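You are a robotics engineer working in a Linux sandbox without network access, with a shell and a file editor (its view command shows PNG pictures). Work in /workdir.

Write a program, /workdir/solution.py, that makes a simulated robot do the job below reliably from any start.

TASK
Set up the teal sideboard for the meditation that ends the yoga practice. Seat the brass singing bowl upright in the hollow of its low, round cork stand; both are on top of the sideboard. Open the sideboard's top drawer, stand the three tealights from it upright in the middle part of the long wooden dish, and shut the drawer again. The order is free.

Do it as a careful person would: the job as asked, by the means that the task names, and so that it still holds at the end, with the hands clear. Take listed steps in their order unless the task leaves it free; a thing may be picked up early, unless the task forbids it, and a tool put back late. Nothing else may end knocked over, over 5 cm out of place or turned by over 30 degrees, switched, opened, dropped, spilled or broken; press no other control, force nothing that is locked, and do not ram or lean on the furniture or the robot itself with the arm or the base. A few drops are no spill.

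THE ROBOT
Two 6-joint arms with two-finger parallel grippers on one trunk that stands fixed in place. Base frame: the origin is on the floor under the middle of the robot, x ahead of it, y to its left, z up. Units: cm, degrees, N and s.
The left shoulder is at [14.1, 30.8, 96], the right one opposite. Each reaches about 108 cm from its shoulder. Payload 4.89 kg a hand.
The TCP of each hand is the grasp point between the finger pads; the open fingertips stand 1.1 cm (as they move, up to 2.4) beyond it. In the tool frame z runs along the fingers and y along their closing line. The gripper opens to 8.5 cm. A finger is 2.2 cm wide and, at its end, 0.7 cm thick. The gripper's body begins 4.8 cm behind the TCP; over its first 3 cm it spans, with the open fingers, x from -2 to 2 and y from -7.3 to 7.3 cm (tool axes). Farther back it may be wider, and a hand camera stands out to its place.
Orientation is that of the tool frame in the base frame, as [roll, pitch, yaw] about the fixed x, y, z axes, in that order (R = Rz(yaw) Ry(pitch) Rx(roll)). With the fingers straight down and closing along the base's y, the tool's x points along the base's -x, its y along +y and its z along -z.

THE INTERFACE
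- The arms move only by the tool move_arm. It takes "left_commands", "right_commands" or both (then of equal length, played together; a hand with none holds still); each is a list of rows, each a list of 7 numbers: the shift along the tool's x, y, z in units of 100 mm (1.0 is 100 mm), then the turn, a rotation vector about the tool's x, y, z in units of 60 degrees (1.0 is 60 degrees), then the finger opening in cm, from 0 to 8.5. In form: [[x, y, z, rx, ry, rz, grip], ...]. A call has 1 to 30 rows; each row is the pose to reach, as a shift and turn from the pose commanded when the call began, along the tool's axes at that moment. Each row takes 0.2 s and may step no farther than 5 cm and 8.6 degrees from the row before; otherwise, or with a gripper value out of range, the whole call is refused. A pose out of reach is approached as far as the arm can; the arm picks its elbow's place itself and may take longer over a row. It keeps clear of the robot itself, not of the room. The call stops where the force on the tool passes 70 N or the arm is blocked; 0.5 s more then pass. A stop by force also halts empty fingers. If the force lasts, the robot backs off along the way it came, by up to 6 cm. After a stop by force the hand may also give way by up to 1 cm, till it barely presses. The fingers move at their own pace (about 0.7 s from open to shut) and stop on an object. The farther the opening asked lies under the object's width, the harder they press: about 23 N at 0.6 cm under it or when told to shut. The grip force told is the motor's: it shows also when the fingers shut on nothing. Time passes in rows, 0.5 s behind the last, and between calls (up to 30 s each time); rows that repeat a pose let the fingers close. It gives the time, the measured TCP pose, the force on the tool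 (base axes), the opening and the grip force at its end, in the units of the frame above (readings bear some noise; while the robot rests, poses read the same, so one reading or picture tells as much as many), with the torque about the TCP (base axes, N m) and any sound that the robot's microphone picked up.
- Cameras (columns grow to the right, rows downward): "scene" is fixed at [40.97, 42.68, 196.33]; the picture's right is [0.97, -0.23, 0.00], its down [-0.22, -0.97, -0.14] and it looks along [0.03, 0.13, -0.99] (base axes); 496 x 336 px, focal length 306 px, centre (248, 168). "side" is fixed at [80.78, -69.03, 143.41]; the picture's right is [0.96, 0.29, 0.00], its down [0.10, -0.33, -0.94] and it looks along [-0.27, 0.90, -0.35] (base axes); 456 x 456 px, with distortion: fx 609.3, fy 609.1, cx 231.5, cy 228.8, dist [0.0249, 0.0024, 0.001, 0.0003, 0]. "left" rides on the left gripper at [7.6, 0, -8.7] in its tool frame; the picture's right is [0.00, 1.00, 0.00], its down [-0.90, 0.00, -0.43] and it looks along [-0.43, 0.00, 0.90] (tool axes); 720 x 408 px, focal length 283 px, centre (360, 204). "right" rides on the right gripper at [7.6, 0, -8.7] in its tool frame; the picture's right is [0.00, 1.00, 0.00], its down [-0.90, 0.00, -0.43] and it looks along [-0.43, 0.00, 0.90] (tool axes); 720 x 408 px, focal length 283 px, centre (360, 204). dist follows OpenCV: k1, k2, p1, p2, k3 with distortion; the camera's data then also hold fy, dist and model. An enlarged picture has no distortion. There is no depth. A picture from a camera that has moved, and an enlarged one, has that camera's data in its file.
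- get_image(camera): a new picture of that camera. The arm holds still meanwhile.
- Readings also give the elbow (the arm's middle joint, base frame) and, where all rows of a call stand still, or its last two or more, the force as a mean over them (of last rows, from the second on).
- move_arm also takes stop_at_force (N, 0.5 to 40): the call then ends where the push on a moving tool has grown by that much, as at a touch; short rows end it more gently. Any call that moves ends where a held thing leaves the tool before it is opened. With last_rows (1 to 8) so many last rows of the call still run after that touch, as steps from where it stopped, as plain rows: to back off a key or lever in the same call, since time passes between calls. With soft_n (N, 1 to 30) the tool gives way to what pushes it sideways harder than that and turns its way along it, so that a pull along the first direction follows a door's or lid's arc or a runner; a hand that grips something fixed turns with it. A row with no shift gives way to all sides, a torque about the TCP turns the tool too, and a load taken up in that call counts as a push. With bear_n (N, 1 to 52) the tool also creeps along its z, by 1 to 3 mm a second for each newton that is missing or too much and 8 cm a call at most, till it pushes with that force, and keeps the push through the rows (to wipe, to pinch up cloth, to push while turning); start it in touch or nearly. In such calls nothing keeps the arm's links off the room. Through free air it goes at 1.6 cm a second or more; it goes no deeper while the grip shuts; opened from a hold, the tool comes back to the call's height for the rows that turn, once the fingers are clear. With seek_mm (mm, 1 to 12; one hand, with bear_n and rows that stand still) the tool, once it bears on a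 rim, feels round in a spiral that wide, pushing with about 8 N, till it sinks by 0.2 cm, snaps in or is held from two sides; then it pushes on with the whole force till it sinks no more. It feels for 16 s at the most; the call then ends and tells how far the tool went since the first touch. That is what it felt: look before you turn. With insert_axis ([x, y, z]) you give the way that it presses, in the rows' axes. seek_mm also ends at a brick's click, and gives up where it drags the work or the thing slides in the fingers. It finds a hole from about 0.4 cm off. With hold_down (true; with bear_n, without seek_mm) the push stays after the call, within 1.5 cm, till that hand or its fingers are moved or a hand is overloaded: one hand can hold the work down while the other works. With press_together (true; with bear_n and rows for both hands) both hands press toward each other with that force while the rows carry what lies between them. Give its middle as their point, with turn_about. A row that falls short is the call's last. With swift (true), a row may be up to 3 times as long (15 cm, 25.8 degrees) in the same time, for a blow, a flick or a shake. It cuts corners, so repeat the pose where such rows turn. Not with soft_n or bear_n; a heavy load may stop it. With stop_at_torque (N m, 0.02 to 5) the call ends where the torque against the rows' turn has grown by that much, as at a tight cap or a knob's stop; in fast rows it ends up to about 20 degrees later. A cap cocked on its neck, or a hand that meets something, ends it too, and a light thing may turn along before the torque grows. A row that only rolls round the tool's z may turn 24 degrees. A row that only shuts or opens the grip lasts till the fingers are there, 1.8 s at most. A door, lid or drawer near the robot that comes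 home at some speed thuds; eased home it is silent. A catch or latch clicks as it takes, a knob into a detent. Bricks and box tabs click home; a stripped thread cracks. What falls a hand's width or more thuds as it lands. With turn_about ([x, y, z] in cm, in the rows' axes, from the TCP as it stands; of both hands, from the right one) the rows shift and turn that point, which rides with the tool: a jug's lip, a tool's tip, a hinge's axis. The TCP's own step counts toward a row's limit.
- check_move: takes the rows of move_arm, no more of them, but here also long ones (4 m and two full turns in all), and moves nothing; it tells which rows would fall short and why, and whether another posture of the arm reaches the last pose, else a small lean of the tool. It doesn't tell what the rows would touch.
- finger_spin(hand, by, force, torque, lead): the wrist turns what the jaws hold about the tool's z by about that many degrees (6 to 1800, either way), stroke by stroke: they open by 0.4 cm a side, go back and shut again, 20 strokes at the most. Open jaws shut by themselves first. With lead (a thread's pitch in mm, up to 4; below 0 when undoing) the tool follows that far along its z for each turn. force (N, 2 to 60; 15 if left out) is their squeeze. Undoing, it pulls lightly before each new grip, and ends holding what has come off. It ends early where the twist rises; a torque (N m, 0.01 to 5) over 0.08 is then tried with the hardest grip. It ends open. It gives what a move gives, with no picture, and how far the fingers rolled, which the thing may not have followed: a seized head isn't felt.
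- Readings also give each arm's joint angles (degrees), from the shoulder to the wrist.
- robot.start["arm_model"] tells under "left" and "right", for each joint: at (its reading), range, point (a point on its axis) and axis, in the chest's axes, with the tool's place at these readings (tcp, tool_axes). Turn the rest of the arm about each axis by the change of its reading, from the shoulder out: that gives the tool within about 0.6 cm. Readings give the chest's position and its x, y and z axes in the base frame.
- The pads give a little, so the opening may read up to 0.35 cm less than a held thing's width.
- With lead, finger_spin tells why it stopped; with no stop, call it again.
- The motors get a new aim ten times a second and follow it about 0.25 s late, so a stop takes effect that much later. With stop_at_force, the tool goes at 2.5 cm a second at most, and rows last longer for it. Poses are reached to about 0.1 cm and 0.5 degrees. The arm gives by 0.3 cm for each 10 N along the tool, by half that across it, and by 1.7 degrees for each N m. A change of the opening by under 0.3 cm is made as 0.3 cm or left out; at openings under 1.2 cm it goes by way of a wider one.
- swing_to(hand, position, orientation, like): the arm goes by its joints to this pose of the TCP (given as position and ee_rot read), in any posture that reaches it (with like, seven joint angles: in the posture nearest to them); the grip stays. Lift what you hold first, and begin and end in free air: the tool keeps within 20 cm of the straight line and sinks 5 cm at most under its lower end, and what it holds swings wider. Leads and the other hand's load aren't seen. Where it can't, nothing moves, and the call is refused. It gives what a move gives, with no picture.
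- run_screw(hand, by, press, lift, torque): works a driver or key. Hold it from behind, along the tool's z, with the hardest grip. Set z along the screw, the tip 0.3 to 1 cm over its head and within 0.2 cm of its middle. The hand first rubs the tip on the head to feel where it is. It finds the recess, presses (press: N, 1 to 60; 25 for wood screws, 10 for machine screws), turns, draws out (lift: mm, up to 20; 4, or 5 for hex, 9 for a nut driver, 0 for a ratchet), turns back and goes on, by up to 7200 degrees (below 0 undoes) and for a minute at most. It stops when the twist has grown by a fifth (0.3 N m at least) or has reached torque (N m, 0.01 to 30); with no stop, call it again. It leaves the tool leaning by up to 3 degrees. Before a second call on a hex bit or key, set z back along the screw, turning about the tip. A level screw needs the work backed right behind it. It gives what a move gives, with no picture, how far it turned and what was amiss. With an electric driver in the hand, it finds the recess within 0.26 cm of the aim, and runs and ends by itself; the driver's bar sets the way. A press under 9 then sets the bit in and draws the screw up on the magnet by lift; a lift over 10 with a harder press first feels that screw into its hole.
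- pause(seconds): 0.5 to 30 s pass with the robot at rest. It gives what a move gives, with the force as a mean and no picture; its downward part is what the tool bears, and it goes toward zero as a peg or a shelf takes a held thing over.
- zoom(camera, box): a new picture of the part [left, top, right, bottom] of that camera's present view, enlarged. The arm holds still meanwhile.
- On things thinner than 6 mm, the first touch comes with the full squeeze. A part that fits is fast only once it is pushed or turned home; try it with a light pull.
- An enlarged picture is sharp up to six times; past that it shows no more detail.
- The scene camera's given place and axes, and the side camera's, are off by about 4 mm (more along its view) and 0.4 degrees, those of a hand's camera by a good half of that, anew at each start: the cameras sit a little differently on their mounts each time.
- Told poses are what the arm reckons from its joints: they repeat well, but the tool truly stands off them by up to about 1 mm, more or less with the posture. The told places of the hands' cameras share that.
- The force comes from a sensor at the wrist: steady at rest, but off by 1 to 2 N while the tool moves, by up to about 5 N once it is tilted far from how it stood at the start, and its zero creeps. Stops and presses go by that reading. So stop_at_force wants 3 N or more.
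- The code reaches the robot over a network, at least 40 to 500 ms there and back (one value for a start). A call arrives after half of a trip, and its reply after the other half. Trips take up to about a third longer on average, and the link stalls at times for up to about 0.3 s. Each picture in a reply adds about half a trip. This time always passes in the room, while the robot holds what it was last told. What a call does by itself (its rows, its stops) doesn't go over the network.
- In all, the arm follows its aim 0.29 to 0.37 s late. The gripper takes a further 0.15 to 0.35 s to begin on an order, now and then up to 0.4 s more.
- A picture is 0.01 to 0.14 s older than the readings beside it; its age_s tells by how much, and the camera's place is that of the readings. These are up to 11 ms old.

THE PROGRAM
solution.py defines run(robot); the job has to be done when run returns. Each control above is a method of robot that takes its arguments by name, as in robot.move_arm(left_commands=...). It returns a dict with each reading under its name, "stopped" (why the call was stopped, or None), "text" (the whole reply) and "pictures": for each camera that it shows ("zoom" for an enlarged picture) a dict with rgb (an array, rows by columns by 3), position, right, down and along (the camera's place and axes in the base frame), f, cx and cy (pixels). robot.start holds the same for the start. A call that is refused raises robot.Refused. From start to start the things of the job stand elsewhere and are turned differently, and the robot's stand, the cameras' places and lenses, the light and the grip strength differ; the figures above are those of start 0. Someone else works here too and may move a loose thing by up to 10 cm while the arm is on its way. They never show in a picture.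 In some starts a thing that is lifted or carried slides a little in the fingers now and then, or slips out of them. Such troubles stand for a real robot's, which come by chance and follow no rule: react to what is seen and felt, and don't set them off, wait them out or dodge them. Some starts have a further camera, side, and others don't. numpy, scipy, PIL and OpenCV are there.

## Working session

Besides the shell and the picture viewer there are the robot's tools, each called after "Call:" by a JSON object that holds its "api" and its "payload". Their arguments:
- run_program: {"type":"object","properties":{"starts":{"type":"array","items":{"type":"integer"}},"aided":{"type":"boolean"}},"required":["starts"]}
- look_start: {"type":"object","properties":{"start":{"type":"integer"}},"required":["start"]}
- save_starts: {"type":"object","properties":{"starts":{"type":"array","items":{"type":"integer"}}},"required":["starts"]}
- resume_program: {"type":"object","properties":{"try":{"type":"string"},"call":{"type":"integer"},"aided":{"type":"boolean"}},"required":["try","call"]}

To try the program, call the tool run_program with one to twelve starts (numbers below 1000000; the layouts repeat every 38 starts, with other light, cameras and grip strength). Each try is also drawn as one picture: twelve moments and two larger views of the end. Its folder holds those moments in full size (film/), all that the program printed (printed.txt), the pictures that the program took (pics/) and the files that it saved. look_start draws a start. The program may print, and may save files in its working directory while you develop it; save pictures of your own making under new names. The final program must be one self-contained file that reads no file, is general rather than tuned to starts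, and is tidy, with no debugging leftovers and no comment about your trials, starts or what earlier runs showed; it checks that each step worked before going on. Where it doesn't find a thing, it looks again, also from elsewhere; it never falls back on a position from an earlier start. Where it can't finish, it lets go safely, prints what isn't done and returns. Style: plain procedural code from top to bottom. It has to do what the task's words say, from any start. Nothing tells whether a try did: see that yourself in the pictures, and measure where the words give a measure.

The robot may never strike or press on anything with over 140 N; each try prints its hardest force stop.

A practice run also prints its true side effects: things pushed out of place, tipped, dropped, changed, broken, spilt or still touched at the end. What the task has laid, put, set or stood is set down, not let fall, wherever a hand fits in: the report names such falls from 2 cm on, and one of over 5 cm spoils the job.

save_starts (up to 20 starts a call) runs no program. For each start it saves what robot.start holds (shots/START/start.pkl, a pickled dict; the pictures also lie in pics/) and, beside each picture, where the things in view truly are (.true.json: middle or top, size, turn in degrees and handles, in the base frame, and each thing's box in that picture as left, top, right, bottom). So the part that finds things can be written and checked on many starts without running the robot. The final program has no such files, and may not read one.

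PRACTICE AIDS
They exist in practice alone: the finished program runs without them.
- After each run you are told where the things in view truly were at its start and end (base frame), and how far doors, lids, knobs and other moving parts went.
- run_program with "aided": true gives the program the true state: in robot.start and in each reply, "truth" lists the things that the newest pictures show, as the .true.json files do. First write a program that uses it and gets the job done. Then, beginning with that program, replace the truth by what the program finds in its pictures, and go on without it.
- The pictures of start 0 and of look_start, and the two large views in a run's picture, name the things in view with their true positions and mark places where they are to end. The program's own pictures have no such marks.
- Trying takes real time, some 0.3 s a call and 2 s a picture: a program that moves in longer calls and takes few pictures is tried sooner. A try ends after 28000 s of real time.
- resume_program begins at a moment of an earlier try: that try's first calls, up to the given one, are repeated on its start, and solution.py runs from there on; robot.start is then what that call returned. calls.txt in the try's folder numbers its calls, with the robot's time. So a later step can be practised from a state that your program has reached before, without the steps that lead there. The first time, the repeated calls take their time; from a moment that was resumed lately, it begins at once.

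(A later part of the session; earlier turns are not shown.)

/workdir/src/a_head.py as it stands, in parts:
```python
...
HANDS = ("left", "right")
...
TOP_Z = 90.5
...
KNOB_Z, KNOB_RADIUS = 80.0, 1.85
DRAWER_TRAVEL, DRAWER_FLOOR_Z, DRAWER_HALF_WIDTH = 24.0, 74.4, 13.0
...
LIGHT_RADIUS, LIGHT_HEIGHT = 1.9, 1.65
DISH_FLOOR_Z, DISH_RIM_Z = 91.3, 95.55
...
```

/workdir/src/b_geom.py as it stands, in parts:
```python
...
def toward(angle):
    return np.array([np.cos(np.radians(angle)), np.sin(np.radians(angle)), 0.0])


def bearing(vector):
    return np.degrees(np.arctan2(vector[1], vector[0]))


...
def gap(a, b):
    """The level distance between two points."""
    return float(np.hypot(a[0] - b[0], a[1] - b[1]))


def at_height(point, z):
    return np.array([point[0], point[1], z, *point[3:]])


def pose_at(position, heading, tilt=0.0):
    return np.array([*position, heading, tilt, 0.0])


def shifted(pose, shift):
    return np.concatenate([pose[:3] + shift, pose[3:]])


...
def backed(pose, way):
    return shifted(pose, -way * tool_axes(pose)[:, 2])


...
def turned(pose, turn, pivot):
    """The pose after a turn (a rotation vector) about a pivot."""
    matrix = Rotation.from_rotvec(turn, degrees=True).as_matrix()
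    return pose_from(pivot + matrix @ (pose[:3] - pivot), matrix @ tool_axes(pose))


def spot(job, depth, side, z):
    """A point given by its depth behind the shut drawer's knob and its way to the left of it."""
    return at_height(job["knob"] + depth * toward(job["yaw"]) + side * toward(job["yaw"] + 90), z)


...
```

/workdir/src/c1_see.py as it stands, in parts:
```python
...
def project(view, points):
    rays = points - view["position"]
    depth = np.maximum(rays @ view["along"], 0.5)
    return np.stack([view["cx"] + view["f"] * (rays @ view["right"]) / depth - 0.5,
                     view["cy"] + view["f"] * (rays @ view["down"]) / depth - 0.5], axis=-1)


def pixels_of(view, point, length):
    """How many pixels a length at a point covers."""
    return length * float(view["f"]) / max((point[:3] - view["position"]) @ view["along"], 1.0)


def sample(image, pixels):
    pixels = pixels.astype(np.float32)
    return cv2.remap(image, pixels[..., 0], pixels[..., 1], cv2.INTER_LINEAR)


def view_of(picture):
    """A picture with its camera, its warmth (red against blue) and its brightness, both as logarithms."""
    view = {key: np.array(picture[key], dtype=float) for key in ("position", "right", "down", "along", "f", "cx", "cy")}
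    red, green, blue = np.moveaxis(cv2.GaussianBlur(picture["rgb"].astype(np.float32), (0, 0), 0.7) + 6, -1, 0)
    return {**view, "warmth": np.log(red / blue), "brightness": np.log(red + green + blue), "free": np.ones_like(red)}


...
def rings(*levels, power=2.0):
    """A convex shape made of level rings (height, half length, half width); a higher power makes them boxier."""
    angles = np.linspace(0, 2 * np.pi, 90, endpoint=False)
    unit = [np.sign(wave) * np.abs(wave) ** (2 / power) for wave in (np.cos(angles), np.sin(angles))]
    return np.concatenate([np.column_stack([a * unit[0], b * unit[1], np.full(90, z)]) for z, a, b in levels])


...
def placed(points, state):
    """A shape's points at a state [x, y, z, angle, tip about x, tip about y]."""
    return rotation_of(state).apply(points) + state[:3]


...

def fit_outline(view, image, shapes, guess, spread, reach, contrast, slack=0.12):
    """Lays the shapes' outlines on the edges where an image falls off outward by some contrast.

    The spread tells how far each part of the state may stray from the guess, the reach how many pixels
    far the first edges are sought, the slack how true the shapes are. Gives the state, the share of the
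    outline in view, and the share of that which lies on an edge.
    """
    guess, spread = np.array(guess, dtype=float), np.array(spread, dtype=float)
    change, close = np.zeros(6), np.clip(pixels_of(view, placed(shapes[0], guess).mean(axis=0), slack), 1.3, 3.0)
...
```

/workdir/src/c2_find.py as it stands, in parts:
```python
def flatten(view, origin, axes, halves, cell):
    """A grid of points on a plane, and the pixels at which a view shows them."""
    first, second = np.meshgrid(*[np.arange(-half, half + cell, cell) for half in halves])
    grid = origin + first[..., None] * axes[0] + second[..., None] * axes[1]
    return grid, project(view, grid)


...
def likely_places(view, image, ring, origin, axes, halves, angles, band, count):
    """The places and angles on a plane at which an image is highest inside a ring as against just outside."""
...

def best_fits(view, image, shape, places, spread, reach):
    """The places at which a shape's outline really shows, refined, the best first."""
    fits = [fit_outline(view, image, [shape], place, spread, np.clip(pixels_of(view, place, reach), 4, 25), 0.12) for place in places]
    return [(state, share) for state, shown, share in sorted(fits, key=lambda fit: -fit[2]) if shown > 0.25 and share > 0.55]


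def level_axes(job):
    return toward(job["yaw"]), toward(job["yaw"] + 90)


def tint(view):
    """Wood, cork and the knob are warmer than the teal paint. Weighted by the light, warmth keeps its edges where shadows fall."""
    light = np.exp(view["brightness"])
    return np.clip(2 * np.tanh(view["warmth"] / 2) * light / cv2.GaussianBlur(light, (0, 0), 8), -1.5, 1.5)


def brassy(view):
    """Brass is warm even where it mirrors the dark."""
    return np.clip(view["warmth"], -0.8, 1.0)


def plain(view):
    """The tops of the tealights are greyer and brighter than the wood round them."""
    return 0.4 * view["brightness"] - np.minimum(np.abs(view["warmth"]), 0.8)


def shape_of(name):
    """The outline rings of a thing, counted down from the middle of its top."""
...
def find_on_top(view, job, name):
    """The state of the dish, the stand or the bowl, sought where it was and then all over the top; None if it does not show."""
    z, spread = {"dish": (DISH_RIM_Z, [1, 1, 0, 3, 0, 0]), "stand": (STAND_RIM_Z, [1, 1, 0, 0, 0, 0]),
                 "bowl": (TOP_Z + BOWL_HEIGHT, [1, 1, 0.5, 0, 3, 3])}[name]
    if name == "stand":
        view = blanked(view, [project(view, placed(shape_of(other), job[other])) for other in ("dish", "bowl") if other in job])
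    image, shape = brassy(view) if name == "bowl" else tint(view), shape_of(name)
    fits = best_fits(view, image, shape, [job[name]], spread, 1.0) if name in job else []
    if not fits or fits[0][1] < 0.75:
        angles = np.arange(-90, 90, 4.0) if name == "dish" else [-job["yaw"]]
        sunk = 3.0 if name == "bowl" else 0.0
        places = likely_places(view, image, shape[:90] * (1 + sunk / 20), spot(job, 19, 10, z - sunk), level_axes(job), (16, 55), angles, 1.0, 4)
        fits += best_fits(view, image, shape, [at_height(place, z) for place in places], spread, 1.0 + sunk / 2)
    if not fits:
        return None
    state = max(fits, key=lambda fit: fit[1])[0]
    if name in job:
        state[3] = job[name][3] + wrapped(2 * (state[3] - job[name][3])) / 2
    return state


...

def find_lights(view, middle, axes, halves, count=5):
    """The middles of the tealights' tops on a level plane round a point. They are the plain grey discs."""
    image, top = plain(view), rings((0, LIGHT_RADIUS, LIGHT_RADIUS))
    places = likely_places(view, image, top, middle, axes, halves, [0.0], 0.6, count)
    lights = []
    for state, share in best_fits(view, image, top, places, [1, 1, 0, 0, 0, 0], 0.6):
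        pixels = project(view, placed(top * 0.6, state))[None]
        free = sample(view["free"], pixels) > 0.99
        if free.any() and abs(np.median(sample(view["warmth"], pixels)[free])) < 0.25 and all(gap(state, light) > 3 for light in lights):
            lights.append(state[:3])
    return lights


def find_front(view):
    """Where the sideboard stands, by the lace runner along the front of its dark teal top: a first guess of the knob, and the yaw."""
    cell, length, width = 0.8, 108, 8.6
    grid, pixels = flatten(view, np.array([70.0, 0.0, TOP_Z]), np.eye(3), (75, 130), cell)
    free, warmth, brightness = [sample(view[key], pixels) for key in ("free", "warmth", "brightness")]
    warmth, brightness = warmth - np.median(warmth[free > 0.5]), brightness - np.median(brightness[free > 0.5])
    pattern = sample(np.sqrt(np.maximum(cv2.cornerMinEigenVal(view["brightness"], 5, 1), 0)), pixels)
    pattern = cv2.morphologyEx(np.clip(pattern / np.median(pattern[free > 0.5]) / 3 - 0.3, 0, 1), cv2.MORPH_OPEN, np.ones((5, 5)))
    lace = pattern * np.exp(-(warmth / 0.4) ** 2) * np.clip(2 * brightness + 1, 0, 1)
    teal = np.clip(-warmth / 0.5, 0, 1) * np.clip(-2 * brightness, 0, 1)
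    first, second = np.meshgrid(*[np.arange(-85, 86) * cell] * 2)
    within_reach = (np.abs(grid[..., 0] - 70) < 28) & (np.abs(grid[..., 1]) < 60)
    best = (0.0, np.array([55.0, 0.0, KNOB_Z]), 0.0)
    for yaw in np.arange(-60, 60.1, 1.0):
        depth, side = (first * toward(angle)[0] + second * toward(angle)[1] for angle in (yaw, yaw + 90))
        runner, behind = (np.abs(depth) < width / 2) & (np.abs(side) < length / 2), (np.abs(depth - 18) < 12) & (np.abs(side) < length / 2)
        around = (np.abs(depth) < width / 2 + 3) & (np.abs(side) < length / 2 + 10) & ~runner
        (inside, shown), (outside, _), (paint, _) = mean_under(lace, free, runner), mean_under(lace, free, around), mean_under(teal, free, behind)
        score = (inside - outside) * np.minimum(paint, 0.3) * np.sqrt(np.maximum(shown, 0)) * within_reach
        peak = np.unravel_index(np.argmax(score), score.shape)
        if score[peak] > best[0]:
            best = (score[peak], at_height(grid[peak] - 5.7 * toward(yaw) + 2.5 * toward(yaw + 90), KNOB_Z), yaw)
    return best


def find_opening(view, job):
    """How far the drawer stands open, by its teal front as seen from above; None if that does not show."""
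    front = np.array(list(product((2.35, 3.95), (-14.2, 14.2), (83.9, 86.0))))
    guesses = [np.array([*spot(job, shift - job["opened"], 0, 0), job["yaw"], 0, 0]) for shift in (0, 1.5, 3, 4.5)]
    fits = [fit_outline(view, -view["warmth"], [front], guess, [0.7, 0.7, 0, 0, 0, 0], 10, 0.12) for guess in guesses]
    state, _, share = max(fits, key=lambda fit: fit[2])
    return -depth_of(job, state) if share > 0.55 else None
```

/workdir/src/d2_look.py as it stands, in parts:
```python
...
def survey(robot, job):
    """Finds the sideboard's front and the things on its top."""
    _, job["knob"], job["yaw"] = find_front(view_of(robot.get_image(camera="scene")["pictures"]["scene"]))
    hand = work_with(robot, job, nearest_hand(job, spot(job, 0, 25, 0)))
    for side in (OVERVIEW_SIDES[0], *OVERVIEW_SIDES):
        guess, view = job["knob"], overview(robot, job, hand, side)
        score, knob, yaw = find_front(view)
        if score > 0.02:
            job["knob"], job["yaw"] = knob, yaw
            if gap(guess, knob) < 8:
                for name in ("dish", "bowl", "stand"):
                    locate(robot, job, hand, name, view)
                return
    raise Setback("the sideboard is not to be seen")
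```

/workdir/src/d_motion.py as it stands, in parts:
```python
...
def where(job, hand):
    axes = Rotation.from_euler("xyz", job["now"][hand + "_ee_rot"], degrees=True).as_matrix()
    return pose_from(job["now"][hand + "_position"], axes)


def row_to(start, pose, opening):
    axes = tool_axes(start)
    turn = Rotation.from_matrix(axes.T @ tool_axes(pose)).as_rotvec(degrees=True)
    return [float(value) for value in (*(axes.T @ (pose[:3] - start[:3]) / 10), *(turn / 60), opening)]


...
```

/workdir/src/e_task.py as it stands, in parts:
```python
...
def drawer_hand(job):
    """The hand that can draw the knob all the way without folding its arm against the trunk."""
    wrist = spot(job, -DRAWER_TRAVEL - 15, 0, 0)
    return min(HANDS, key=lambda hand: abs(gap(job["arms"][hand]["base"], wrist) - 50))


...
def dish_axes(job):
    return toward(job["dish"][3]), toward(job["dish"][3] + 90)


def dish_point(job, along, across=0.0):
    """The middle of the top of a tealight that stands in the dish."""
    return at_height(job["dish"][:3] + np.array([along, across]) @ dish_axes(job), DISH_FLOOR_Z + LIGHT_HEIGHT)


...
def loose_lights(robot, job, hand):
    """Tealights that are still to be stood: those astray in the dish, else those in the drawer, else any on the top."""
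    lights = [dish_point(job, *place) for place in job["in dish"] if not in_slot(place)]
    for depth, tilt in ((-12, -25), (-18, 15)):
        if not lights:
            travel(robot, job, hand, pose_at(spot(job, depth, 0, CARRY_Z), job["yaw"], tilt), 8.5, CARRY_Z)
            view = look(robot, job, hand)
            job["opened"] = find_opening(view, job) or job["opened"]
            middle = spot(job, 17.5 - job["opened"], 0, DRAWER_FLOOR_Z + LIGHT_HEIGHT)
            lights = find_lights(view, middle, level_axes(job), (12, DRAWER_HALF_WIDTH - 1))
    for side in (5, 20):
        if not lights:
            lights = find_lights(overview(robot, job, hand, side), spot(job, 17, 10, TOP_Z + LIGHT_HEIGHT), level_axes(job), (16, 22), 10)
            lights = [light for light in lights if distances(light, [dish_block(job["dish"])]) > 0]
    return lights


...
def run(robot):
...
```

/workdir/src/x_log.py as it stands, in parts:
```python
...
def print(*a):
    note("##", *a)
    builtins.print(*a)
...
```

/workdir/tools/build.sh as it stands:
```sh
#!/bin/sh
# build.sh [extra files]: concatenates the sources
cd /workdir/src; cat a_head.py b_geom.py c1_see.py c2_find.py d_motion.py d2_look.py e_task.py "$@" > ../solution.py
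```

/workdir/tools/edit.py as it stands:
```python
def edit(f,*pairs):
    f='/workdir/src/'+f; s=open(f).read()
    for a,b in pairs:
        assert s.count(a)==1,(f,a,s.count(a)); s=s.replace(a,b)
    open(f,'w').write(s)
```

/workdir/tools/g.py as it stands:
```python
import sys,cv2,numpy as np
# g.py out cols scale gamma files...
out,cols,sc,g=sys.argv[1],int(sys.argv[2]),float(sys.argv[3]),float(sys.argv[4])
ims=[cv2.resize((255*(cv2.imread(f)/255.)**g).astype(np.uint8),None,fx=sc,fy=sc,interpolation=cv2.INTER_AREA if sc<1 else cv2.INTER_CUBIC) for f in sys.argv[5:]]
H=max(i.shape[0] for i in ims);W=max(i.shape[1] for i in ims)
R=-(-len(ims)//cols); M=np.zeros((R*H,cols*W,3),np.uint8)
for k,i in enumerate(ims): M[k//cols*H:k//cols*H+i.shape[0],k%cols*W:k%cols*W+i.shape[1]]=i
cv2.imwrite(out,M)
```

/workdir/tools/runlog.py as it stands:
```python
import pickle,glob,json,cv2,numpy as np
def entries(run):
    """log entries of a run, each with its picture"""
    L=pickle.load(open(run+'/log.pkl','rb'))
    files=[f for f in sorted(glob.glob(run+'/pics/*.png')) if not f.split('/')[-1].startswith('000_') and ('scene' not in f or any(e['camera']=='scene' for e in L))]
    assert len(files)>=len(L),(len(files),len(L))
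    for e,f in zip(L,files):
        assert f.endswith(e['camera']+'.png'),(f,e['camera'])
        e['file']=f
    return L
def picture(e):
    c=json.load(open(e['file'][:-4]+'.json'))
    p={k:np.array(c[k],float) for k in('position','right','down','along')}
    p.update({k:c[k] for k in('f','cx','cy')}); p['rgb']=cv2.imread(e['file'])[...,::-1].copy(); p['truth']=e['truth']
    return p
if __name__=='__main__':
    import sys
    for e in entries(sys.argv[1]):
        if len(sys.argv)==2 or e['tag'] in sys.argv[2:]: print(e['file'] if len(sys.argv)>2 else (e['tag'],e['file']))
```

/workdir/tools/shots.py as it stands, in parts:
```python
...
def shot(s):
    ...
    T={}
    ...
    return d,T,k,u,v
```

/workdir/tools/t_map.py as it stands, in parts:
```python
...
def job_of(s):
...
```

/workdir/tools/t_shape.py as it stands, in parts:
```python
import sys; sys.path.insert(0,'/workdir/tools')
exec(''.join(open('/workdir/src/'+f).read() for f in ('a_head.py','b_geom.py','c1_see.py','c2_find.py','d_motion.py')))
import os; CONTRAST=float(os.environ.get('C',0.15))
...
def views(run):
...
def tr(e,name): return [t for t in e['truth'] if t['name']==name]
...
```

```bash
cd /workdir; cat > tools/t_dish.py <<'E'
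import sys; sys.path.insert(0,'/workdir/tools')
exec(open('/workdir/tools/t_shape.py').read())
def work(run):
    out=[]; rng=np.random.default_rng(0)
    for e,v in views(run):
        job=e['job']; tag=e['tag']
        if tag.startswith(('lower_into_dish','look_into_dish')):
            t=tr(e,'long dish')
            if not t: continue
            g=job['dish'].copy(); c=t[0]['top']
            if gap(g,c)>1.5: continue
            im=tint(v); a=rng.uniform(0,360); bad=shifted(g,rng.uniform(3,10)*toward(a))
            for con in (0.12,0.08,0.05):
                s,shown,share=fit_outline(v,im,[shape_of('dish')],g,[1,1,0,3,0,0],np.clip(pixels_of(v,g,1),4,25),con)
                s2,shown2,share2=fit_outline(v,im,[shape_of('dish')],bad,[1,1,0,3,0,0],np.clip(pixels_of(v,g,1),4,25),con)
                out.append([con,run,shown,share,gap(s,c),share2*(gap(s2,c)>1.5)*(shown2>0.25),abs((s2[:2]-c[:2])@toward(g[3]+90)[:2])])
    return out
if __name__=='__main__':
    from multiprocessing import Pool
    R=sum(Pool(2).map(work,sys.argv[1:]),[])
    for key in (0.12,0.08,0.05):
        A=np.array([r[2:] for r in R if r[0]==key])
        print(key,len(A),'share',np.round(np.percentile(A[:,1],[0,2,10,50]),2),'err',np.round(np.percentile(A[:,2],[50,90,100]),2),'false',np.round(np.percentile(A[:,3],[50,90,97,100]),2),np.round(A[A[:,3]>0.55][:,3:],2).tolist())
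        print([(r[1][-7:],round(float(r[3]),2)) for r in R if r[0]==key and r[3]<0.7])
E
python3 tools/t_dish.py runs/024* runs/025* runs/026*
```

```text
0.12 238 share [0.56 0.69 0.83 0.96] err [0.15 0.31 0.8 ] false [0.   0.1  0.23 0.74] [[0.74, 0.02], [0.71, 0.03]]
[('start18', 0.68), ('start18', 0.59), ('start18', 0.69), ('start97', 0.69), ('start97', 0.56), ('start97', 0.65), ('start97', 0.69)]
0.08 238 share [0.67 0.76 0.87 0.96] err [0.15 0.31 0.81] false [0.   0.25 0.5  0.77] [[0.76, 0.02], [0.77, 0.02], [0.66, 0.31], [0.76, 0.03], [0.72, 0.28], [0.72, 0.25]]
[('start18', 0.67)]
0.05 238 share [0.72 0.78 0.88 0.97] err [0.15 0.31 0.81] false [0.17 0.42 0.58 0.86] [[0.67, 1.82], [0.82, 0.02], [0.58, 1.77], [0.72, 0.01], [0.73, 0.03], [0.57, 2.23], [0.61, 1.67], [0.86, 0.04], [0.62, 2.13], [0.57, 0.0]]
[]
```

```bash
cd /workdir; python3 - <<'E'
import sys; sys.path.insert(0,'tools')
from edit import edit
edit('c2_find.py',("def best_fits(view, image, shape, places, spread, reach):","def best_fits(view, image, shape, places, spread, reach, contrast=0.12):"),
("4, 25), 0.12) for place in places]","4, 25), contrast) for place in places]"),
("""    image, shape = brassy(view) if name == "bowl" else tint(view), shape_of(name)
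    fits = best_fits(view, image, shape, [job[name]], spread, 1.0) if name in job else []""",
"""    image, shape, contrast = brassy(view) if name == "bowl" else tint(view), shape_of(name), 0.08 if name == "dish" else 0.12
    fits = best_fits(view, image, shape, [job[name]], spread, 1.0, contrast) if name in job else []"""),
("spread, 1.0 + sunk / 2)","spread, 1.0 + sunk / 2, contrast)"))
E
cat > tools/t_margin.py <<'E'
import sys; sys.path.insert(0,'/workdir/tools')
exec(open('/workdir/tools/t_shape.py').read())
exec(open('/workdir/src/d2_look.py').read()); exec(open('/workdir/src/e_task.py').read())
def work(run):
    out=[]; first=True
    for e,v in views(run):
        job=e['job']; tag=e['tag']
        if first: out+=[('mount',run,job['mounts'][h][2],1,0) for h in HANDS]; first=False
        if 'knob' in tag:
            t=tr(e,'top drawer of the sideboard')
            if not t: continue
            k=np.array(t[0]['handles'][0])
            if np.linalg.norm(k-where(e,e['camera'])[:3])>40 or (run.endswith('89') and e['call']>10): continue
            heights=np.linspace(-0.98,0.98,11); shape=rings(*[(KNOB_RADIUS*up,KNOB_RADIUS*w,w) for up,w in zip(heights,np.sqrt(1-heights**2))])
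            g=np.array([*k,job['yaw']+90,0,0])
            s,shown,share=fit_outline(v,tint(v),[shape],g,[1,1,0,0,0,0],np.clip(pixels_of(v,g,.6),4,25),0.12)
            out.append((tag+(' far' if np.linalg.norm(k-v['position'])>25 else ''),run,share,shown,gap(s,k)))
        if tag.startswith(('loose_lights','light_near','look_into_dish')):
            for t in tr(e,'tealight'):
                c=np.array(t['centre']); 
                if (c[2]<85)==tag.startswith('look_into') : continue
                if tag.startswith('light_near') and gap(c,where(e,e['camera']))>2: continue
                g=np.array([*c[:2],(DRAWER_FLOOR_Z if c[2]<85 else DISH_FLOOR_Z)+LIGHT_HEIGHT,0,0,0]); top=rings((0,LIGHT_RADIUS,LIGHT_RADIUS))
                s,shown,share=fit_outline(v,plain(v),[top],g,[1,1,0,0,0,0],np.clip(pixels_of(v,g,.6),4,25),0.12)
                px=project(v,placed(top*.6,s))[None]; fr=sample(v['free'],px)>.99
                if fr.any(): out.append((tag,run,share,shown,gap(s,c))); out.append((tag+' grey',run,1-abs(np.median(sample(v['warmth'],px)[fr])),1,0))
        if tag=='overview/survey': out.append(('front',run,find_front(v)[0],1,0))
    return out
if __name__=='__main__':
    from multiprocessing import Pool
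    R=sum(Pool(2).map(work,sys.argv[1:]),[])
    for key in sorted({r[0] for r in R}):
        A=np.array([r[2:] for r in R if r[0]==key])
        print(key,len(A),'share',np.round(np.percentile(A[:,0],[0,3,10,50]),2),'shown',np.round(np.percentile(A[:,1],[0,10]),2),'err',np.round(np.percentile(A[:,2],[50,90,100]),2),[(r[1][-7:],round(float(r[2]),2)) for r in R if r[0]==key and r[2]<(0.7 if key!='front' else .05)][:10])
E
python3 tools/t_margin.py runs/024* runs/025* runs/026*
```

```text
front 25 share [0.02 0.02 0.04 0.08] shown [1. 1.] err [0. 0. 0.] [('_start0', 0.05), ('_start2', 0.04), ('_start9', 0.04), ('start93', 0.02), ('start93', 0.02)]
light_near/take_light 140 share [0.73 0.8  0.9  0.98] shown [0.67 0.71] err [0.08 0.12 0.37] []
light_near/take_light grey 140 share [0.84 0.88 0.91 0.94] shown [1. 1.] err [0. 0. 0.] []
locate_knob/attempt 24 share [0.9  0.91 0.91 0.95] shown [1. 1.] err [0.15 0.27 0.35] []
locate_knob/attempt far 24 share [0.69 0.7  0.73 0.79] shown [1. 1.] err [0.15 0.3  0.36] [('_start5', 0.69)]
look_at_knob/slide_drawer 59 share [0.85 0.88 0.92 0.98] shown [1. 1.] err [0.12 0.2  0.32] []
look_into_dish/inspect 75 share [0.95 0.95 0.96 0.99] shown [1. 1.] err [0.18 0.35 0.45] []
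look_into_dish/inspect grey 75 share [0.91 0.92 0.92 0.99] shown [1. 1.] err [0. 0. 0.] []
look_into_dish/stand_one_light 138 share [0.92 0.94 0.96 0.98] shown [0.81 0.9 ] err [0.09 0.17 0.25] []
look_into_dish/stand_one_light grey 138 share [0.9  0.91 0.92 0.99] shown [1. 1.] err [0. 0. 0.] []
loose_lights/stand_one_light 174 share [0.61 0.66 0.75 1.  ] shown [0.76 1.  ] err [0.14 0.23 0.3 ] [('start18', 0.67), ('start92', 0.66), ('start92', 0.66), ('start92', 0.67), ('start92', 0.68), ('start92', 0.62), ('start92', 0.61), ('start92', 0.64), ('start96', 0.67), ('start96', 0.69)]
loose_lights/stand_one_light grey 174 share [0.91 0.92 0.94 0.96] shown [1. 1.] err [0. 0. 0.] []
mount 48 share [0.82 0.83 0.85 0.9 ] shown [1. 1.] err [0. 0. 0.] []
```

```bash
cd /workdir; head -14 runs/026_start93/trace.txt | cut -c1-200; grep -h "F front" runs/02[456]*/trace.txt | awk '{print $3}' | tr '\n' ' '; python3 tools/g.py view/a.png 2 1 0.8 $(python3 tools/runlog.py runs/026_start93 overview/survey | head -1) $(python3 tools/runlog.py runs/024_start2 overview/survey | head -1)  $(python3 tools/runlog.py runs/026_start92 loose_lights/stand_one_light | head -1) $(python3 tools/runlog.py runs/026_start96 loose_lights/stand_one_light | head -1)
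```

```text
   F front 0.122 [68.5, -6.7, 80.0] 0.0
1 t 6.9 r 14 [49.01, -67.01, 125.0, -0.0, -0.1, 0.1] uv (-19.49, -60.31) F [0.0, 0.2, 0.2] w 8.53 {} 
2 t 9.6 l 9 [68.53, 13.3, 130.01, 0.1, 17.9, 0.1] uv (0.03, 20.0) F [-0.8, -0.4, -0.3] w 8.53 {} 
3 look overview/survey
   F front 0.023 [69.26, -19.6, 80.0] 1.0
4 t 15.2 l 7 [68.84, 0.46, 129.96, 0.6, 18.0, 0.1] uv (-0.07, 20.06) F [-0.4, -0.2, -0.2] w 8.53 {} 
5 look overview/survey
   F front 0.023 [69.3, -16.3, 80.0] 0.0
   F dish [82.95, 0.45, 95.55, -89.16, 0.0, 0.0] ERR [0.04, -0.25, 0.84]
   F bowl [87.28, 30.75, 99.39, 0.0, -4.03, -3.03] ERR ([-0.42, -0.05], 94.7, 0)
   F stand [99.56, 15.69, 92.5, 0.0, 0.0, 0.0] ERR [0.16, 0.29]
6 t 23.2 l 13 [49.44, -16.5, 104.02, 0.6, 35.0, -0.3] uv (-19.86, -0.2) F [-0.3, -0.4, -0.7] w 8.53 {} 
7 look locate_knob/attempt
   F knob [69.07, -10.0, 80.0] ERR [-0.13, -0.0, 0.0]
0.041 0.047 0.064 0.108 0.126 0.038 0.021 0.097 0.024 0.117 0.12 0.087 0.1 0.095 0.078 0.13 0.075 0.093 0.148 0.08 0.092 0.15 0.185 0.043 0.177 0.084 0.2 0.077 0.092 0.099 0.158 0.128 0.1 0.082 0.062 0.087 0.1 0.065 0.122 0.023 0.023 0.204 0.067 0.106 0.08 0.061 0.121 0.14 0.069 
```

View /workdir/view/a.png

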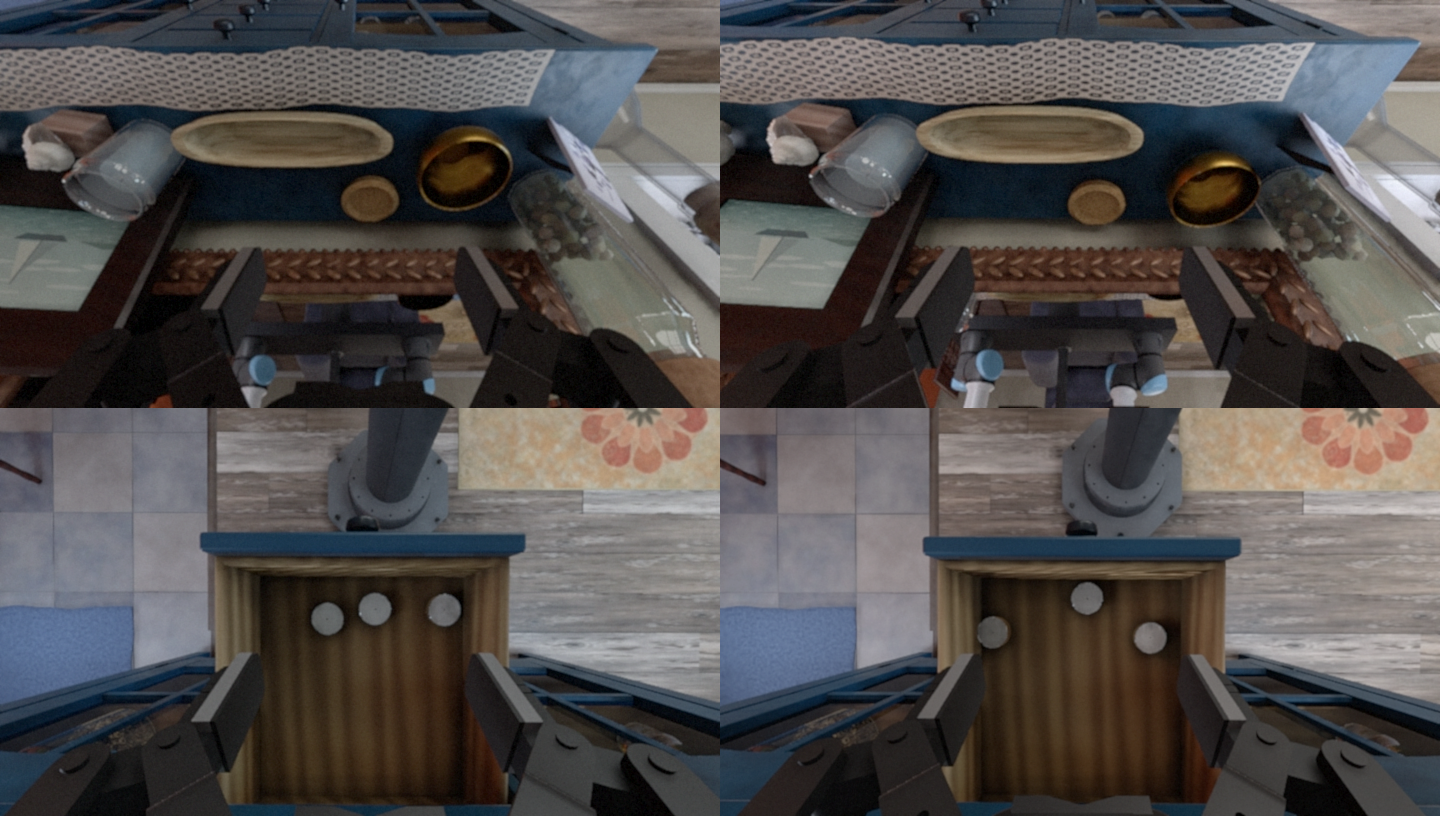

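```bash
cd /workdir; cat tools/t_front2.py | head -30; cat > tools/t_front3.py <<'E'
import sys; sys.path.insert(0,'/workdir/tools')
exec(open('/workdir/tools/t_shape.py').read())
def maps(view):
    cell=0.8
    grid, pixels = flatten(view, np.array([70.0, 0.0, TOP_Z]), np.eye(3), (75, 130), cell)
    free, warmth, brightness = [sample(view[key], pixels) for key in ("free", "warmth", "brightness")]
    warmth, brightness = warmth - np.median(warmth[free > 0.5]), brightness - np.median(brightness[free > 0.5])
    raw = sample(np.sqrt(np.maximum(cv2.cornerMinEigenVal(view["brightness"], 5, 1), 0)), pixels)
    pattern = cv2.morphologyEx(np.clip(raw / np.median(raw[free > 0.5]) / 3 - 0.3, 0, 1), cv2.MORPH_OPEN, np.ones((5, 5)))
    lace = pattern * np.exp(-(warmth / 0.4) ** 2) * np.clip(2 * brightness + 1, 0, 1)
    teal = np.clip(-warmth / 0.5, 0, 1) * np.clip(-2 * brightness, 0, 1)
    print(np.percentile(raw[free>.5],[10,50,90,97]).round(4))
    return np.hstack([np.clip(m*free*255,0,255).astype(np.uint8)[:, 50:] for m in (raw*15,pattern,np.exp(-(warmth / 0.4) ** 2),lace,teal)])
ims=[]
for run in ('runs/026_start93','runs/024_start2','runs/026_start89','runs/025_start4'):
    for e,v in views(run):
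        ims.append(maps(v)); break
cv2.imwrite('view/a.png',np.vstack([np.hstack(ims[:2]),np.hstack(ims[2:])]))
E
python3 tools/t_front3.py
```

```text
import sys; sys.path.insert(0,'/workdir/tools')
exec(''.join(open('/workdir/src/'+f).read() for f in ('a_head.py','b_geom.py','c1_see.py','c2_find.py','d_motion.py')))
from shots import *
ims=[]
for s in (10,52,62,72,75,63):
    d,T,k,u,v=shot(s); p=d['pictures']['scene']; view=view_of(p)
    pattern = np.sqrt(np.maximum(cv2.cornerMinEigenVal(view["brightness"], 5, 1), 0)); pattern=np.clip(pattern/np.percentile(pattern,97),0,1)
    usual=np.median(view['warmth'])
    lace, teal = pattern * np.exp(-((view['warmth'] - usual) / 0.4) ** 2), np.clip((usual - view['warmth']) / 0.5, 0, 1) * (1 - pattern)
    ims.append(np.hstack([p['rgb'][...,::-1],(np.dstack([teal,lace,lace])*255).astype(np.uint8)]))
cv2.imwrite('view/m.png',cv2.resize(np.vstack([np.hstack(ims[i:i+2]) for i in(0,2,4)]),None,fx=0.85,fy=0.85,interpolation=cv2.INTER_AREA))
[0.0091 0.0378 0.1005 0.1388]
[0.0086 0.0355 0.1003 0.1458]
[0.0068 0.033  0.1346 0.235 ]
[0.0054 0.0298 0.1343 0.228 ]
```

View /workdir/view/a.png

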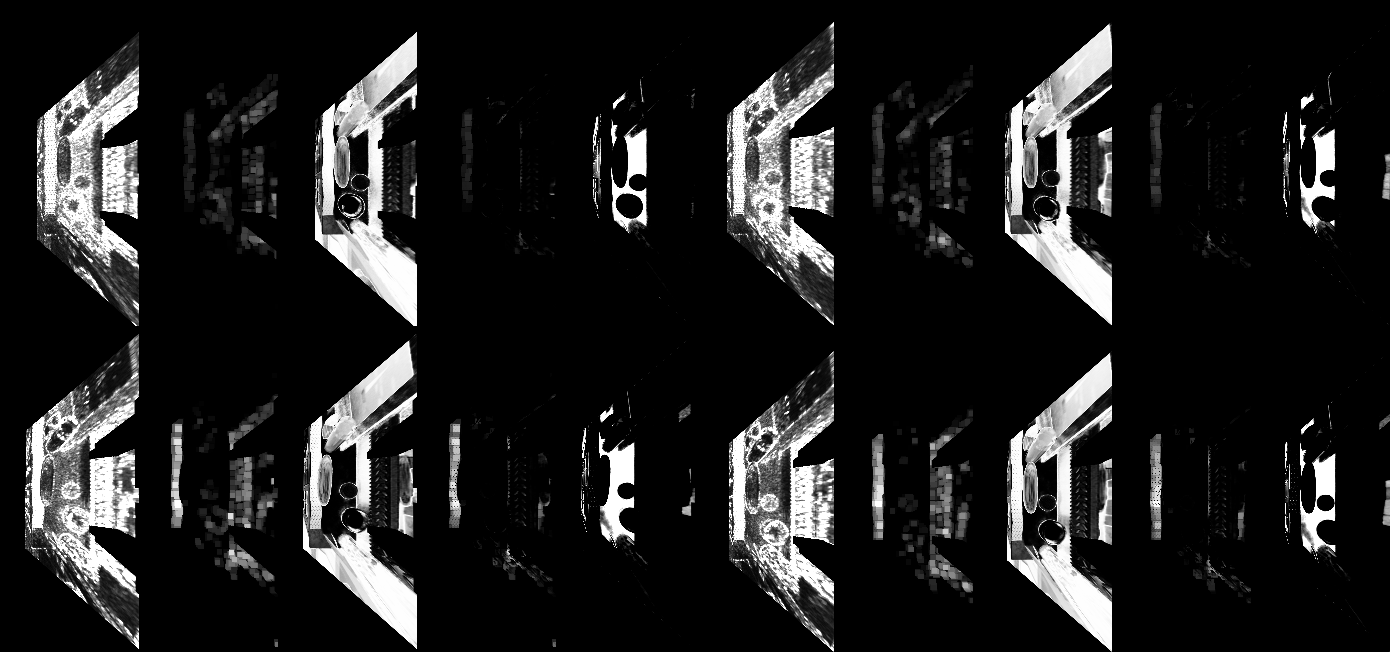

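```bash
cd /workdir; cat tools/shots.py; ls shots | wc -l; cat > tools/t_front4.py <<'E'
import sys,os; sys.path.insert(0,'/workdir/tools')
exec(open('/workdir/tools/t_shape.py').read())
src=open('/workdir/src/c2_find.py').read(); src=src[src.index('def find_front'):src.index('def find_opening')]
V={'now':[], 'sqrt':[('cv2.cornerMinEigenVal(view["brightness"], 5, 1)','cv2.cornerMinEigenVal(np.exp(view["brightness"] / 2), 5, 1)')],
   'lin':[('cv2.cornerMinEigenVal(view["brightness"], 5, 1)','cv2.cornerMinEigenVal(np.exp(view["brightness"]), 5, 1)')]}
F={}
for k,ed in V.items():
    s=src.replace('np.arange(-60, 60.1, 1.0)','np.arange(-60, 60.1, 3.0)')
    for a,b in ed: assert a in s; s=s.replace(a,b)
    exec(s); F[k]=find_front
def work(item):
    if isinstance(item,int):
        d,T,k,u,v=shot(item); vs=[('scene',view_of(d['pictures']['scene']))]
    else:
        d,T,k,u,v=shot(int(item.split('start')[1])%38); vs=[]
        for e,w in views(item):
            if e['tag'].startswith('overview') : vs.append(('over',w))
            if len(vs)==2: break
    out=[]
    for kind,w in vs:
        for name,f in F.items():
            sc,kn,yaw=f(w); out.append((kind,name,item,sc,(kn-k)@u,(kn-k)@v,yaw-bearing(u)))
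    return out
if __name__=='__main__':
    from multiprocessing import Pool
    R=sum(Pool(2).map(work,sorted(int(s) for s in os.listdir('shots') if s.isdigit())+sys.argv[1:]),[])
    for key in sorted({r[:2] for r in R}):
        A=np.array([r[3:] for r in R if r[:2]==key])
        print(key,len(A),'score',np.round(np.percentile(A[:,0],[0,3,10,50]),3),'u',np.round(np.percentile(A[:,1],[0,50,100]),1),'v',np.round(np.percentile(A[:,2],[0,5,50,95,100]),1),'yaw',np.round(np.percentile(A[:,3],[0,100]),1),[(r[2],round(float(r[3]),3),round(float(r[4]),1),round(float(r[5]),1)) for r in R if r[:2]==key and (abs(r[4])>3 or abs(r[5])>8)][:8])
E
time python3 tools/t_front4.py runs/024* runs/025* runs/026*
```

```text
import pickle,json,glob,numpy as np
def shot(s):
    d=pickle.load(open(f'/workdir/shots/{s}/start.pkl','rb'))
    T={}
    for f in glob.glob(f'/workdir/shots/{s}/pics/*.true.json'):
        for t in json.load(open(f))['things']: T[t['name']]=t
    dr=T['top drawer of the sideboard']; k=np.array(dr['handles'][0]); u=-np.array(dr['axis']); u/=np.linalg.norm(u); v=np.array([-u[1],u[0],0])
    return d,T,k,u,v
78
('over', 'lin') 48 score [0.159 0.181 0.205 0.222] u [-0.5 -0.3  0.5] v [-0.7 -0.7 -0.5  0.1  0.3] yaw [0. 0.] []
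('over', 'now') 48 score [0.023 0.029 0.046 0.084] u [-0.5  0.   0.5] v [-9.5 -6.3 -0.6 -0.3  0.1] yaw [0. 0.] [('runs/026_start93', 0.023, 0.1, -9.5)]
('over', 'sqrt') 48 score [0.079 0.093 0.128 0.177] u [-0.5 -0.3  0.5] v [-1.3 -0.7 -0.5  0.1  0.1] yaw [0. 0.] []
('scene', 'lin') 78 score [0.055 0.073 0.115 0.201] u [-1.3 -0.3  1.1] v [-23.1  -1.1   0.1  18.1  48.1] yaw [0. 0.] [(16, 0.135, 0.5, 19.3), (26, 0.218, 0.5, 15.7), (47, 0.216, -0.3, 17.9), (52, 0.18, -0.3, -23.1), (62, 0.071, 0.5, 48.1), (63, 0.158, 0.5, 29.1), (73, 0.133, 0.3, 26.5)]
('scene', 'now') 78 score [0.018 0.021 0.038 0.107] u [-1.3  0.   1.1] v [-23.9  -1.3  -0.   21.2  48.1] yaw [0. 9.] [(12, 0.067, 0.1, 19.5), (16, 0.049, 0.5, 14.5), (26, 0.101, 0.5, 14.9), (27, 0.101, 0.3, 19.5), (47, 0.111, -0.3, 13.1), (50, 0.093, -0.7, 23.5), (52, 0.187, -0.3, -23.9), (55, 0.056, 0.1, 23.3)]
('scene', 'sqrt') 78 score [0.037 0.057 0.07  0.184] u [-1.3 -0.2  1.1] v [-23.1  -1.1   0.1  20.1  48.1] yaw [0. 0.] [(12, 0.15, 0.1, 19.5), (16, 0.097, 0.5, 16.1), (26, 0.192, 0.5, 14.9), (47, 0.209, -0.3, 17.9), (50, 0.186, -0.7, 23.5), (52, 0.182, -0.3, -23.1), (62, 0.054, 0.5, 48.1), (63, 0.132, 0.5, 29.1)]
real	3m5.552s
user	5m55.966s
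sys	0m1.403s
```

```bash
cd /workdir; python3 - <<'E'
import sys; sys.path.insert(0,'tools')
from edit import edit
edit('c2_find.py',('cv2.cornerMinEigenVal(view["brightness"], 5, 1)','cv2.cornerMinEigenVal(np.exp(view["brightness"]), 5, 1)'))
edit('d2_look.py',("if score > 0.02:","if score > 0.06:"))
E
cat > tools/t_lights.py <<'E'
import sys; sys.path.insert(0,'/workdir/tools')
exec(open('/workdir/tools/t_shape.py').read())
exec(open('/workdir/src/d2_look.py').read()); exec(open('/workdir/src/e_task.py').read())
def work(run):
    out=[]
    for e,v in views(run):
        job=e['job']; tag=e['tag']; L=[np.array(t['centre']) for t in tr(e,'tealight')]
        if tag.startswith('loose_lights'): a=(spot(job,17.5-job['opened'],0,76.05),level_axes(job),(12,12)); kind='drawer'
        elif tag.startswith('look_into'): a=(dish_point(job,0),dish_axes(job),(14,2.5)); kind='dish'
        elif tag=='overview/seat_bowl': a=(spot(job,17,10,92.15),level_axes(job),(16,22)); kind='top'
        else: continue
        im,top=plain(v),rings((0,1.9,1.9))
        for p in likely_places(v,im,top,*a,[0.],.6,10 if kind=='top' else 5):
            for slack in (0.12,0.25):
                s,shown,share=fit_outline(v,im,[top],p,[1,1,0,0,0,0],np.clip(pixels_of(v,p,.6),4,25),0.12,slack)
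                px=project(v,placed(top*.6,s))[None]; fr=sample(v['free'],px)>.99
                if fr.any() and shown>.25:
                    g=abs(np.median(sample(v['warmth'],px)[fr])); d=min([gap(s,l) for l in L]+[99])
                    if g<.25: out.append((kind,slack,d<2.5,share,d,run,e['file']))
    return out
if __name__=='__main__':
    from multiprocessing import Pool
    R=sum(Pool(2).map(work,sys.argv[1:]),[])
    for key in sorted({r[:3] for r in R}):
        A=np.array([r[3:5] for r in R if r[:3]==key])
        print(key,len(A),'share',np.round(np.percentile(A[:,0],[0,3,10,50,90,100]),2),'err',np.round(np.percentile(A[:,1],[50,90,100]),2))
E
time python3 tools/t_lights.py runs/024* runs/025* runs/026*
```

```text
('dish', 0.12, False) 12 share [0.17 0.2  0.25 0.26 0.35 0.47] err [9.67 9.83 9.9 ]
('dish', 0.12, True) 213 share [0.63 0.94 0.96 0.99 1.   1.  ] err [0.12 0.26 0.53]
('dish', 0.25, False) 11 share [0.2  0.2  0.21 0.29 0.37 0.46] err [ 9.69  9.9  10.  ]
('dish', 0.25, True) 213 share [0.7  0.87 0.92 0.97 1.   1.  ] err [0.12 0.26 0.52]
('drawer', 0.12, True) 174 share [0.62 0.65 0.76 1.   1.   1.  ] err [0.15 0.24 0.44]
('drawer', 0.25, True) 174 share [0.73 0.78 0.89 1.   1.   1.  ] err [0.15 0.24 0.42]
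('top', 0.12, False) 215 share [0.34 0.35 0.37 0.42 0.49 0.7 ] err [10.95 12.87 99.  ]
('top', 0.12, True) 129 share [0.88 0.94 0.96 0.99 1.   1.  ] err [0.48 0.67 0.91]
('top', 0.25, False) 215 share [0.34 0.37 0.38 0.45 0.53 0.64] err [10.94 12.87 99.  ]
('top', 0.25, True) 129 share [0.85 0.89 0.94 0.97 1.   1.  ] err [0.48 0.67 0.91]
real	0m58.847s
user	1m53.326s
sys	0m0.826s
```

```bash
cd /workdir; python3 - <<'E'
import sys; sys.path.insert(0,'tools')
from edit import edit
edit('c1_see.py',("contrast, slack=0.12)","contrast, slack=0.24)"))
edit('c2_find.py',("def find_lights(view, middle, axes, halves, count=5):","def find_lights(view, middle, axes, halves, count=5, least=0.55):"),
("""        if free.any() and abs(np.median(sample(view["warmth"], pixels)[free])) < 0.25 and all(gap(state, light) > 3 for light in lights):
""","""        grey = free.any() and abs(np.median(sample(view["warmth"], pixels)[free])) < 0.28
        if grey and share > least and all(gap(state, light) > 3 for light in lights):
"""))
edit('e_task.py',("level_axes(job), (16, 22), 10)","level_axes(job), (16, 22), 10, 0.75)"))
E
python3 tools/t_margin.py runs/024* runs/025* runs/026* | cut -c1-200;  python3 tools/t_share.py runs/024* runs/025* runs/026* | cut -d'|' -f1; python3 tools/t_dish.py runs/024* runs/025* runs/026* | sed -n 3,4p; cat tools/t_open.py
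```

```text
front 25 share [0.16 0.17 0.2  0.22] shown [1. 1.] err [0. 0. 0.] []
light_near/take_light 140 share [0.76 0.87 0.92 0.98] shown [0.67 0.71] err [0.08 0.12 0.37] []
light_near/take_light grey 140 share [0.84 0.88 0.91 0.94] shown [1. 1.] err [0. 0. 0.] []
locate_knob/attempt 24 share [0.9  0.91 0.91 0.96] shown [1. 1.] err [0.15 0.26 0.35] []
locate_knob/attempt far 24 share [0.69 0.71 0.72 0.8 ] shown [1. 1.] err [0.15 0.3  0.37] [('_start5', 0.69)]
look_at_knob/slide_drawer 59 share [0.87 0.9  0.93 0.99] shown [1. 1.] err [0.12 0.2  0.33] []
look_into_dish/inspect 75 share [0.93 0.94 0.94 0.97] shown [1. 1.] err [0.18 0.35 0.45] []
look_into_dish/inspect grey 75 share [0.91 0.92 0.92 0.99] shown [1. 1.] err [0. 0. 0.] []
look_into_dish/stand_one_light 138 share [0.78 0.88 0.92 0.97] shown [0.81 0.9 ] err [0.1  0.17 0.26] []
look_into_dish/stand_one_light grey 138 share [0.9  0.91 0.92 0.99] shown [1. 1.] err [0. 0. 0.] []
loose_lights/stand_one_light 174 share [0.65 0.7  0.85 1.  ] shown [0.76 1.  ] err [0.14 0.23 0.3 ] [('start92', 0.67), ('start92', 0.65), ('start92', 0.65)]
loose_lights/stand_one_light grey 174 share [0.91 0.92 0.93 0.96] shown [1. 1.] err [0. 0. 0.] []
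mount 48 share [0.82 0.83 0.85 0.9 ] shown [1. 1.] err [0. 0. 0.] []
('bowl', 'confirm/seat_bowl') 22 shown min 0.66 share [0.86 1.   1.  ] err [0.18 0.31 0.52] 
('bowl', 'confirm/take_bowl') 65 shown min 0.39 share [0.94 0.98 1.  ] err [0.09 0.16 0.27] 
('bowl', 'overview/inspect') 27 shown min 1.00 share [0.75 0.9  0.95] err [0.43 0.66 1.82] 
('bowl', 'overview/seat_bowl') 44 shown min 0.89 share [0.88 0.91 0.99] err [0.27 0.4  0.6 ] 
('bowl', 'take_bowl/seat_bowl') 22 shown min 0.41 share [0.98 1.   1.  ] err [0.08 0.17 0.2 ] 
('dish', 'look_into_dish/stand_one_light') 69 shown min 0.78 share [0.75 0.93 1.  ] err [0.13 0.22 0.32] 
('dish', 'lower_into_dish/stand_one_light') 142 shown min 0.46 share [0.59 0.8  0.94] err [0.15 0.29 0.81] 
('dish', 'overview/inspect') 27 shown min 1.00 share [0.88 0.92 1.  ] err [0.29 0.42 0.51] 
('dish', 'overview/seat_bowl') 44 shown min 1.00 share [0.87 0.91 0.98] err [0.27 0.35 0.47] 
('stand', 'confirm/ready_stand') 66 shown min 1.00 share [1. 1. 1.] err [0.11 0.19 0.31] 
('stand', 'overview/seat_bowl') 44 shown min 0.85 share [0.88 0.95 1.  ] err [0.42 0.49 0.91] 
('stand', 'seat_bowl/attempt') 22 shown min 0.67 share [1. 1. 1.] err [0.14 0.24 0.34] 
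0.08 238 share [0.67 0.76 0.88 0.98] err [0.15 0.31 0.83] false [0.   0.28 0.48 0.77] [[0.76, 0.02], [0.77, 0.02], [0.61, 0.31], [0.76, 0.03], [0.66, 0.28], [0.64, 0.26]]
[('start18', 0.67)]
import sys; sys.path.insert(0,'/workdir/tools')
exec(open('/workdir/tools/t_shape.py').read().split('\nif __name')[0].split('def true_frame')[0])
_f=fit_outline; S=[]
def fit_outline(*a):
    r=_f(*a); S.append(round(r[2],2)); return r
for run in sys.argv[1:]:
    for e,v in views(run):
        if e['tag'].startswith('loose_lights'):
            job=e['job']; S.clear(); o=find_opening(v,job); t=tr(e,'top drawer of the sideboard')[0]
            print(run,o and round(o,2),round(-depth_of(job,t['handles'][0]),2),S)
```

```bash
cd /workdir; head -12 runs/026_start89/calls.txt | cut -c1-120; cat > src/x_probe.py <<'E'
def run(robot):
    job = {"now": robot.start, "opening": dict.fromkeys(HANDS, 8.5), "knob": np.array([59.2, -20, 80.0]), "yaw": 0.0}
    start = where(job, "left")
    print(start, [k for k in robot.start])
    for kx, ky in ((59.2, -20), (59.2, -15), (64.2, -20), (56, -23)):
      for swing in (0, 10, 20, 30):
        rows = []
        for opened, back in ((0, 8), (0, 0), (12, 0), (24.5, 0), (24.5, 3), (24.5, 8)):
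            k = np.array([kx - opened, ky, 80.0])
            p = turned(backed(pose_at(k - [0.5, 0, 0], 0, 38), back), -swing * toward(0), k)
            rows.append(row_to(start, p, 6.0))
        rows.append(row_to(start, at_height(p, 104), 6.0))
        r = robot.check_move(left_commands=rows)
        print(kx, ky, swing, np.round(p, 1), r["text"][:400].replace("\n", " "))
    print({k: v for k, v in r.items() if k != "pictures"})
E
tools/build.sh x_probe.py; python3 - <<'E'
import sys; sys.path.insert(0,'/workdir/tools')
exec(open('/workdir/tools/t_map.py').read().split('def row')[0])
import collections
D=collections.defaultdict(list)
for s in range(38):
    j=job_of(s); j['opened']=24
    D[(tuple(j['knob'][:2].round(1).tolist()),round(float(j['yaw'])),drawer_hand(j))].append(s)
for k in sorted(D): print(k,D[k])
print(j['arms'])
E
```

```text
1 0.2 s get_image
2 5.9 s move_arm
3 10.4 s move_arm
4 10.5 s get_image
5 17.8 s move_arm
6 17.9 s get_image
7 20.2 s move_arm
8 23.2 s move_arm
9 23.3 s get_image
10 24.9 s move_arm
11 28.0 s move_arm
12 30.5 s move_arm
((59.2, -20.0), 0, 'left') [13, 26, 36]
((59.2, -15.0), 0, 'left') [1, 7, 8, 9, 11, 22, 25]
((59.2, -10.0), 0, 'left') [6, 14, 16, 24, 29]
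((59.5, 38.3), 45, 'right') [0, 31]
((64.2, -20.0), 0, 'left') [15, 28, 32]
((64.2, -15.0), 0, 'left') [20, 21, 27]
((64.2, -10.0), 0, 'left') [2, 3, 4, 5, 19, 23, 33, 35, 37]
((69.2, -20.0), 0, 'left') [34]
((69.2, -15.0), 0, 'left') [10, 12, 18]
((69.2, -10.0), 0, 'left') [17, 30]
{'left': {'base': array([ 6.  , 41.99, 96.02]), 'offset': np.float64(-13.402518473904557), 'span': np.float64(81.69568032383413), 'wrist': np.float64(10.006120187047713), 'tool': np.float64(24.206556561351956)}, 'right': {'base': array([  6.  , -42.01,  96.02]), 'offset': np.float64(13.398477259701401), 'span': np.float64(81.70520806741155), 'wrist': np.float64(10.000226580996307), 'tool': np.float64(24.199406342708624)}}
```

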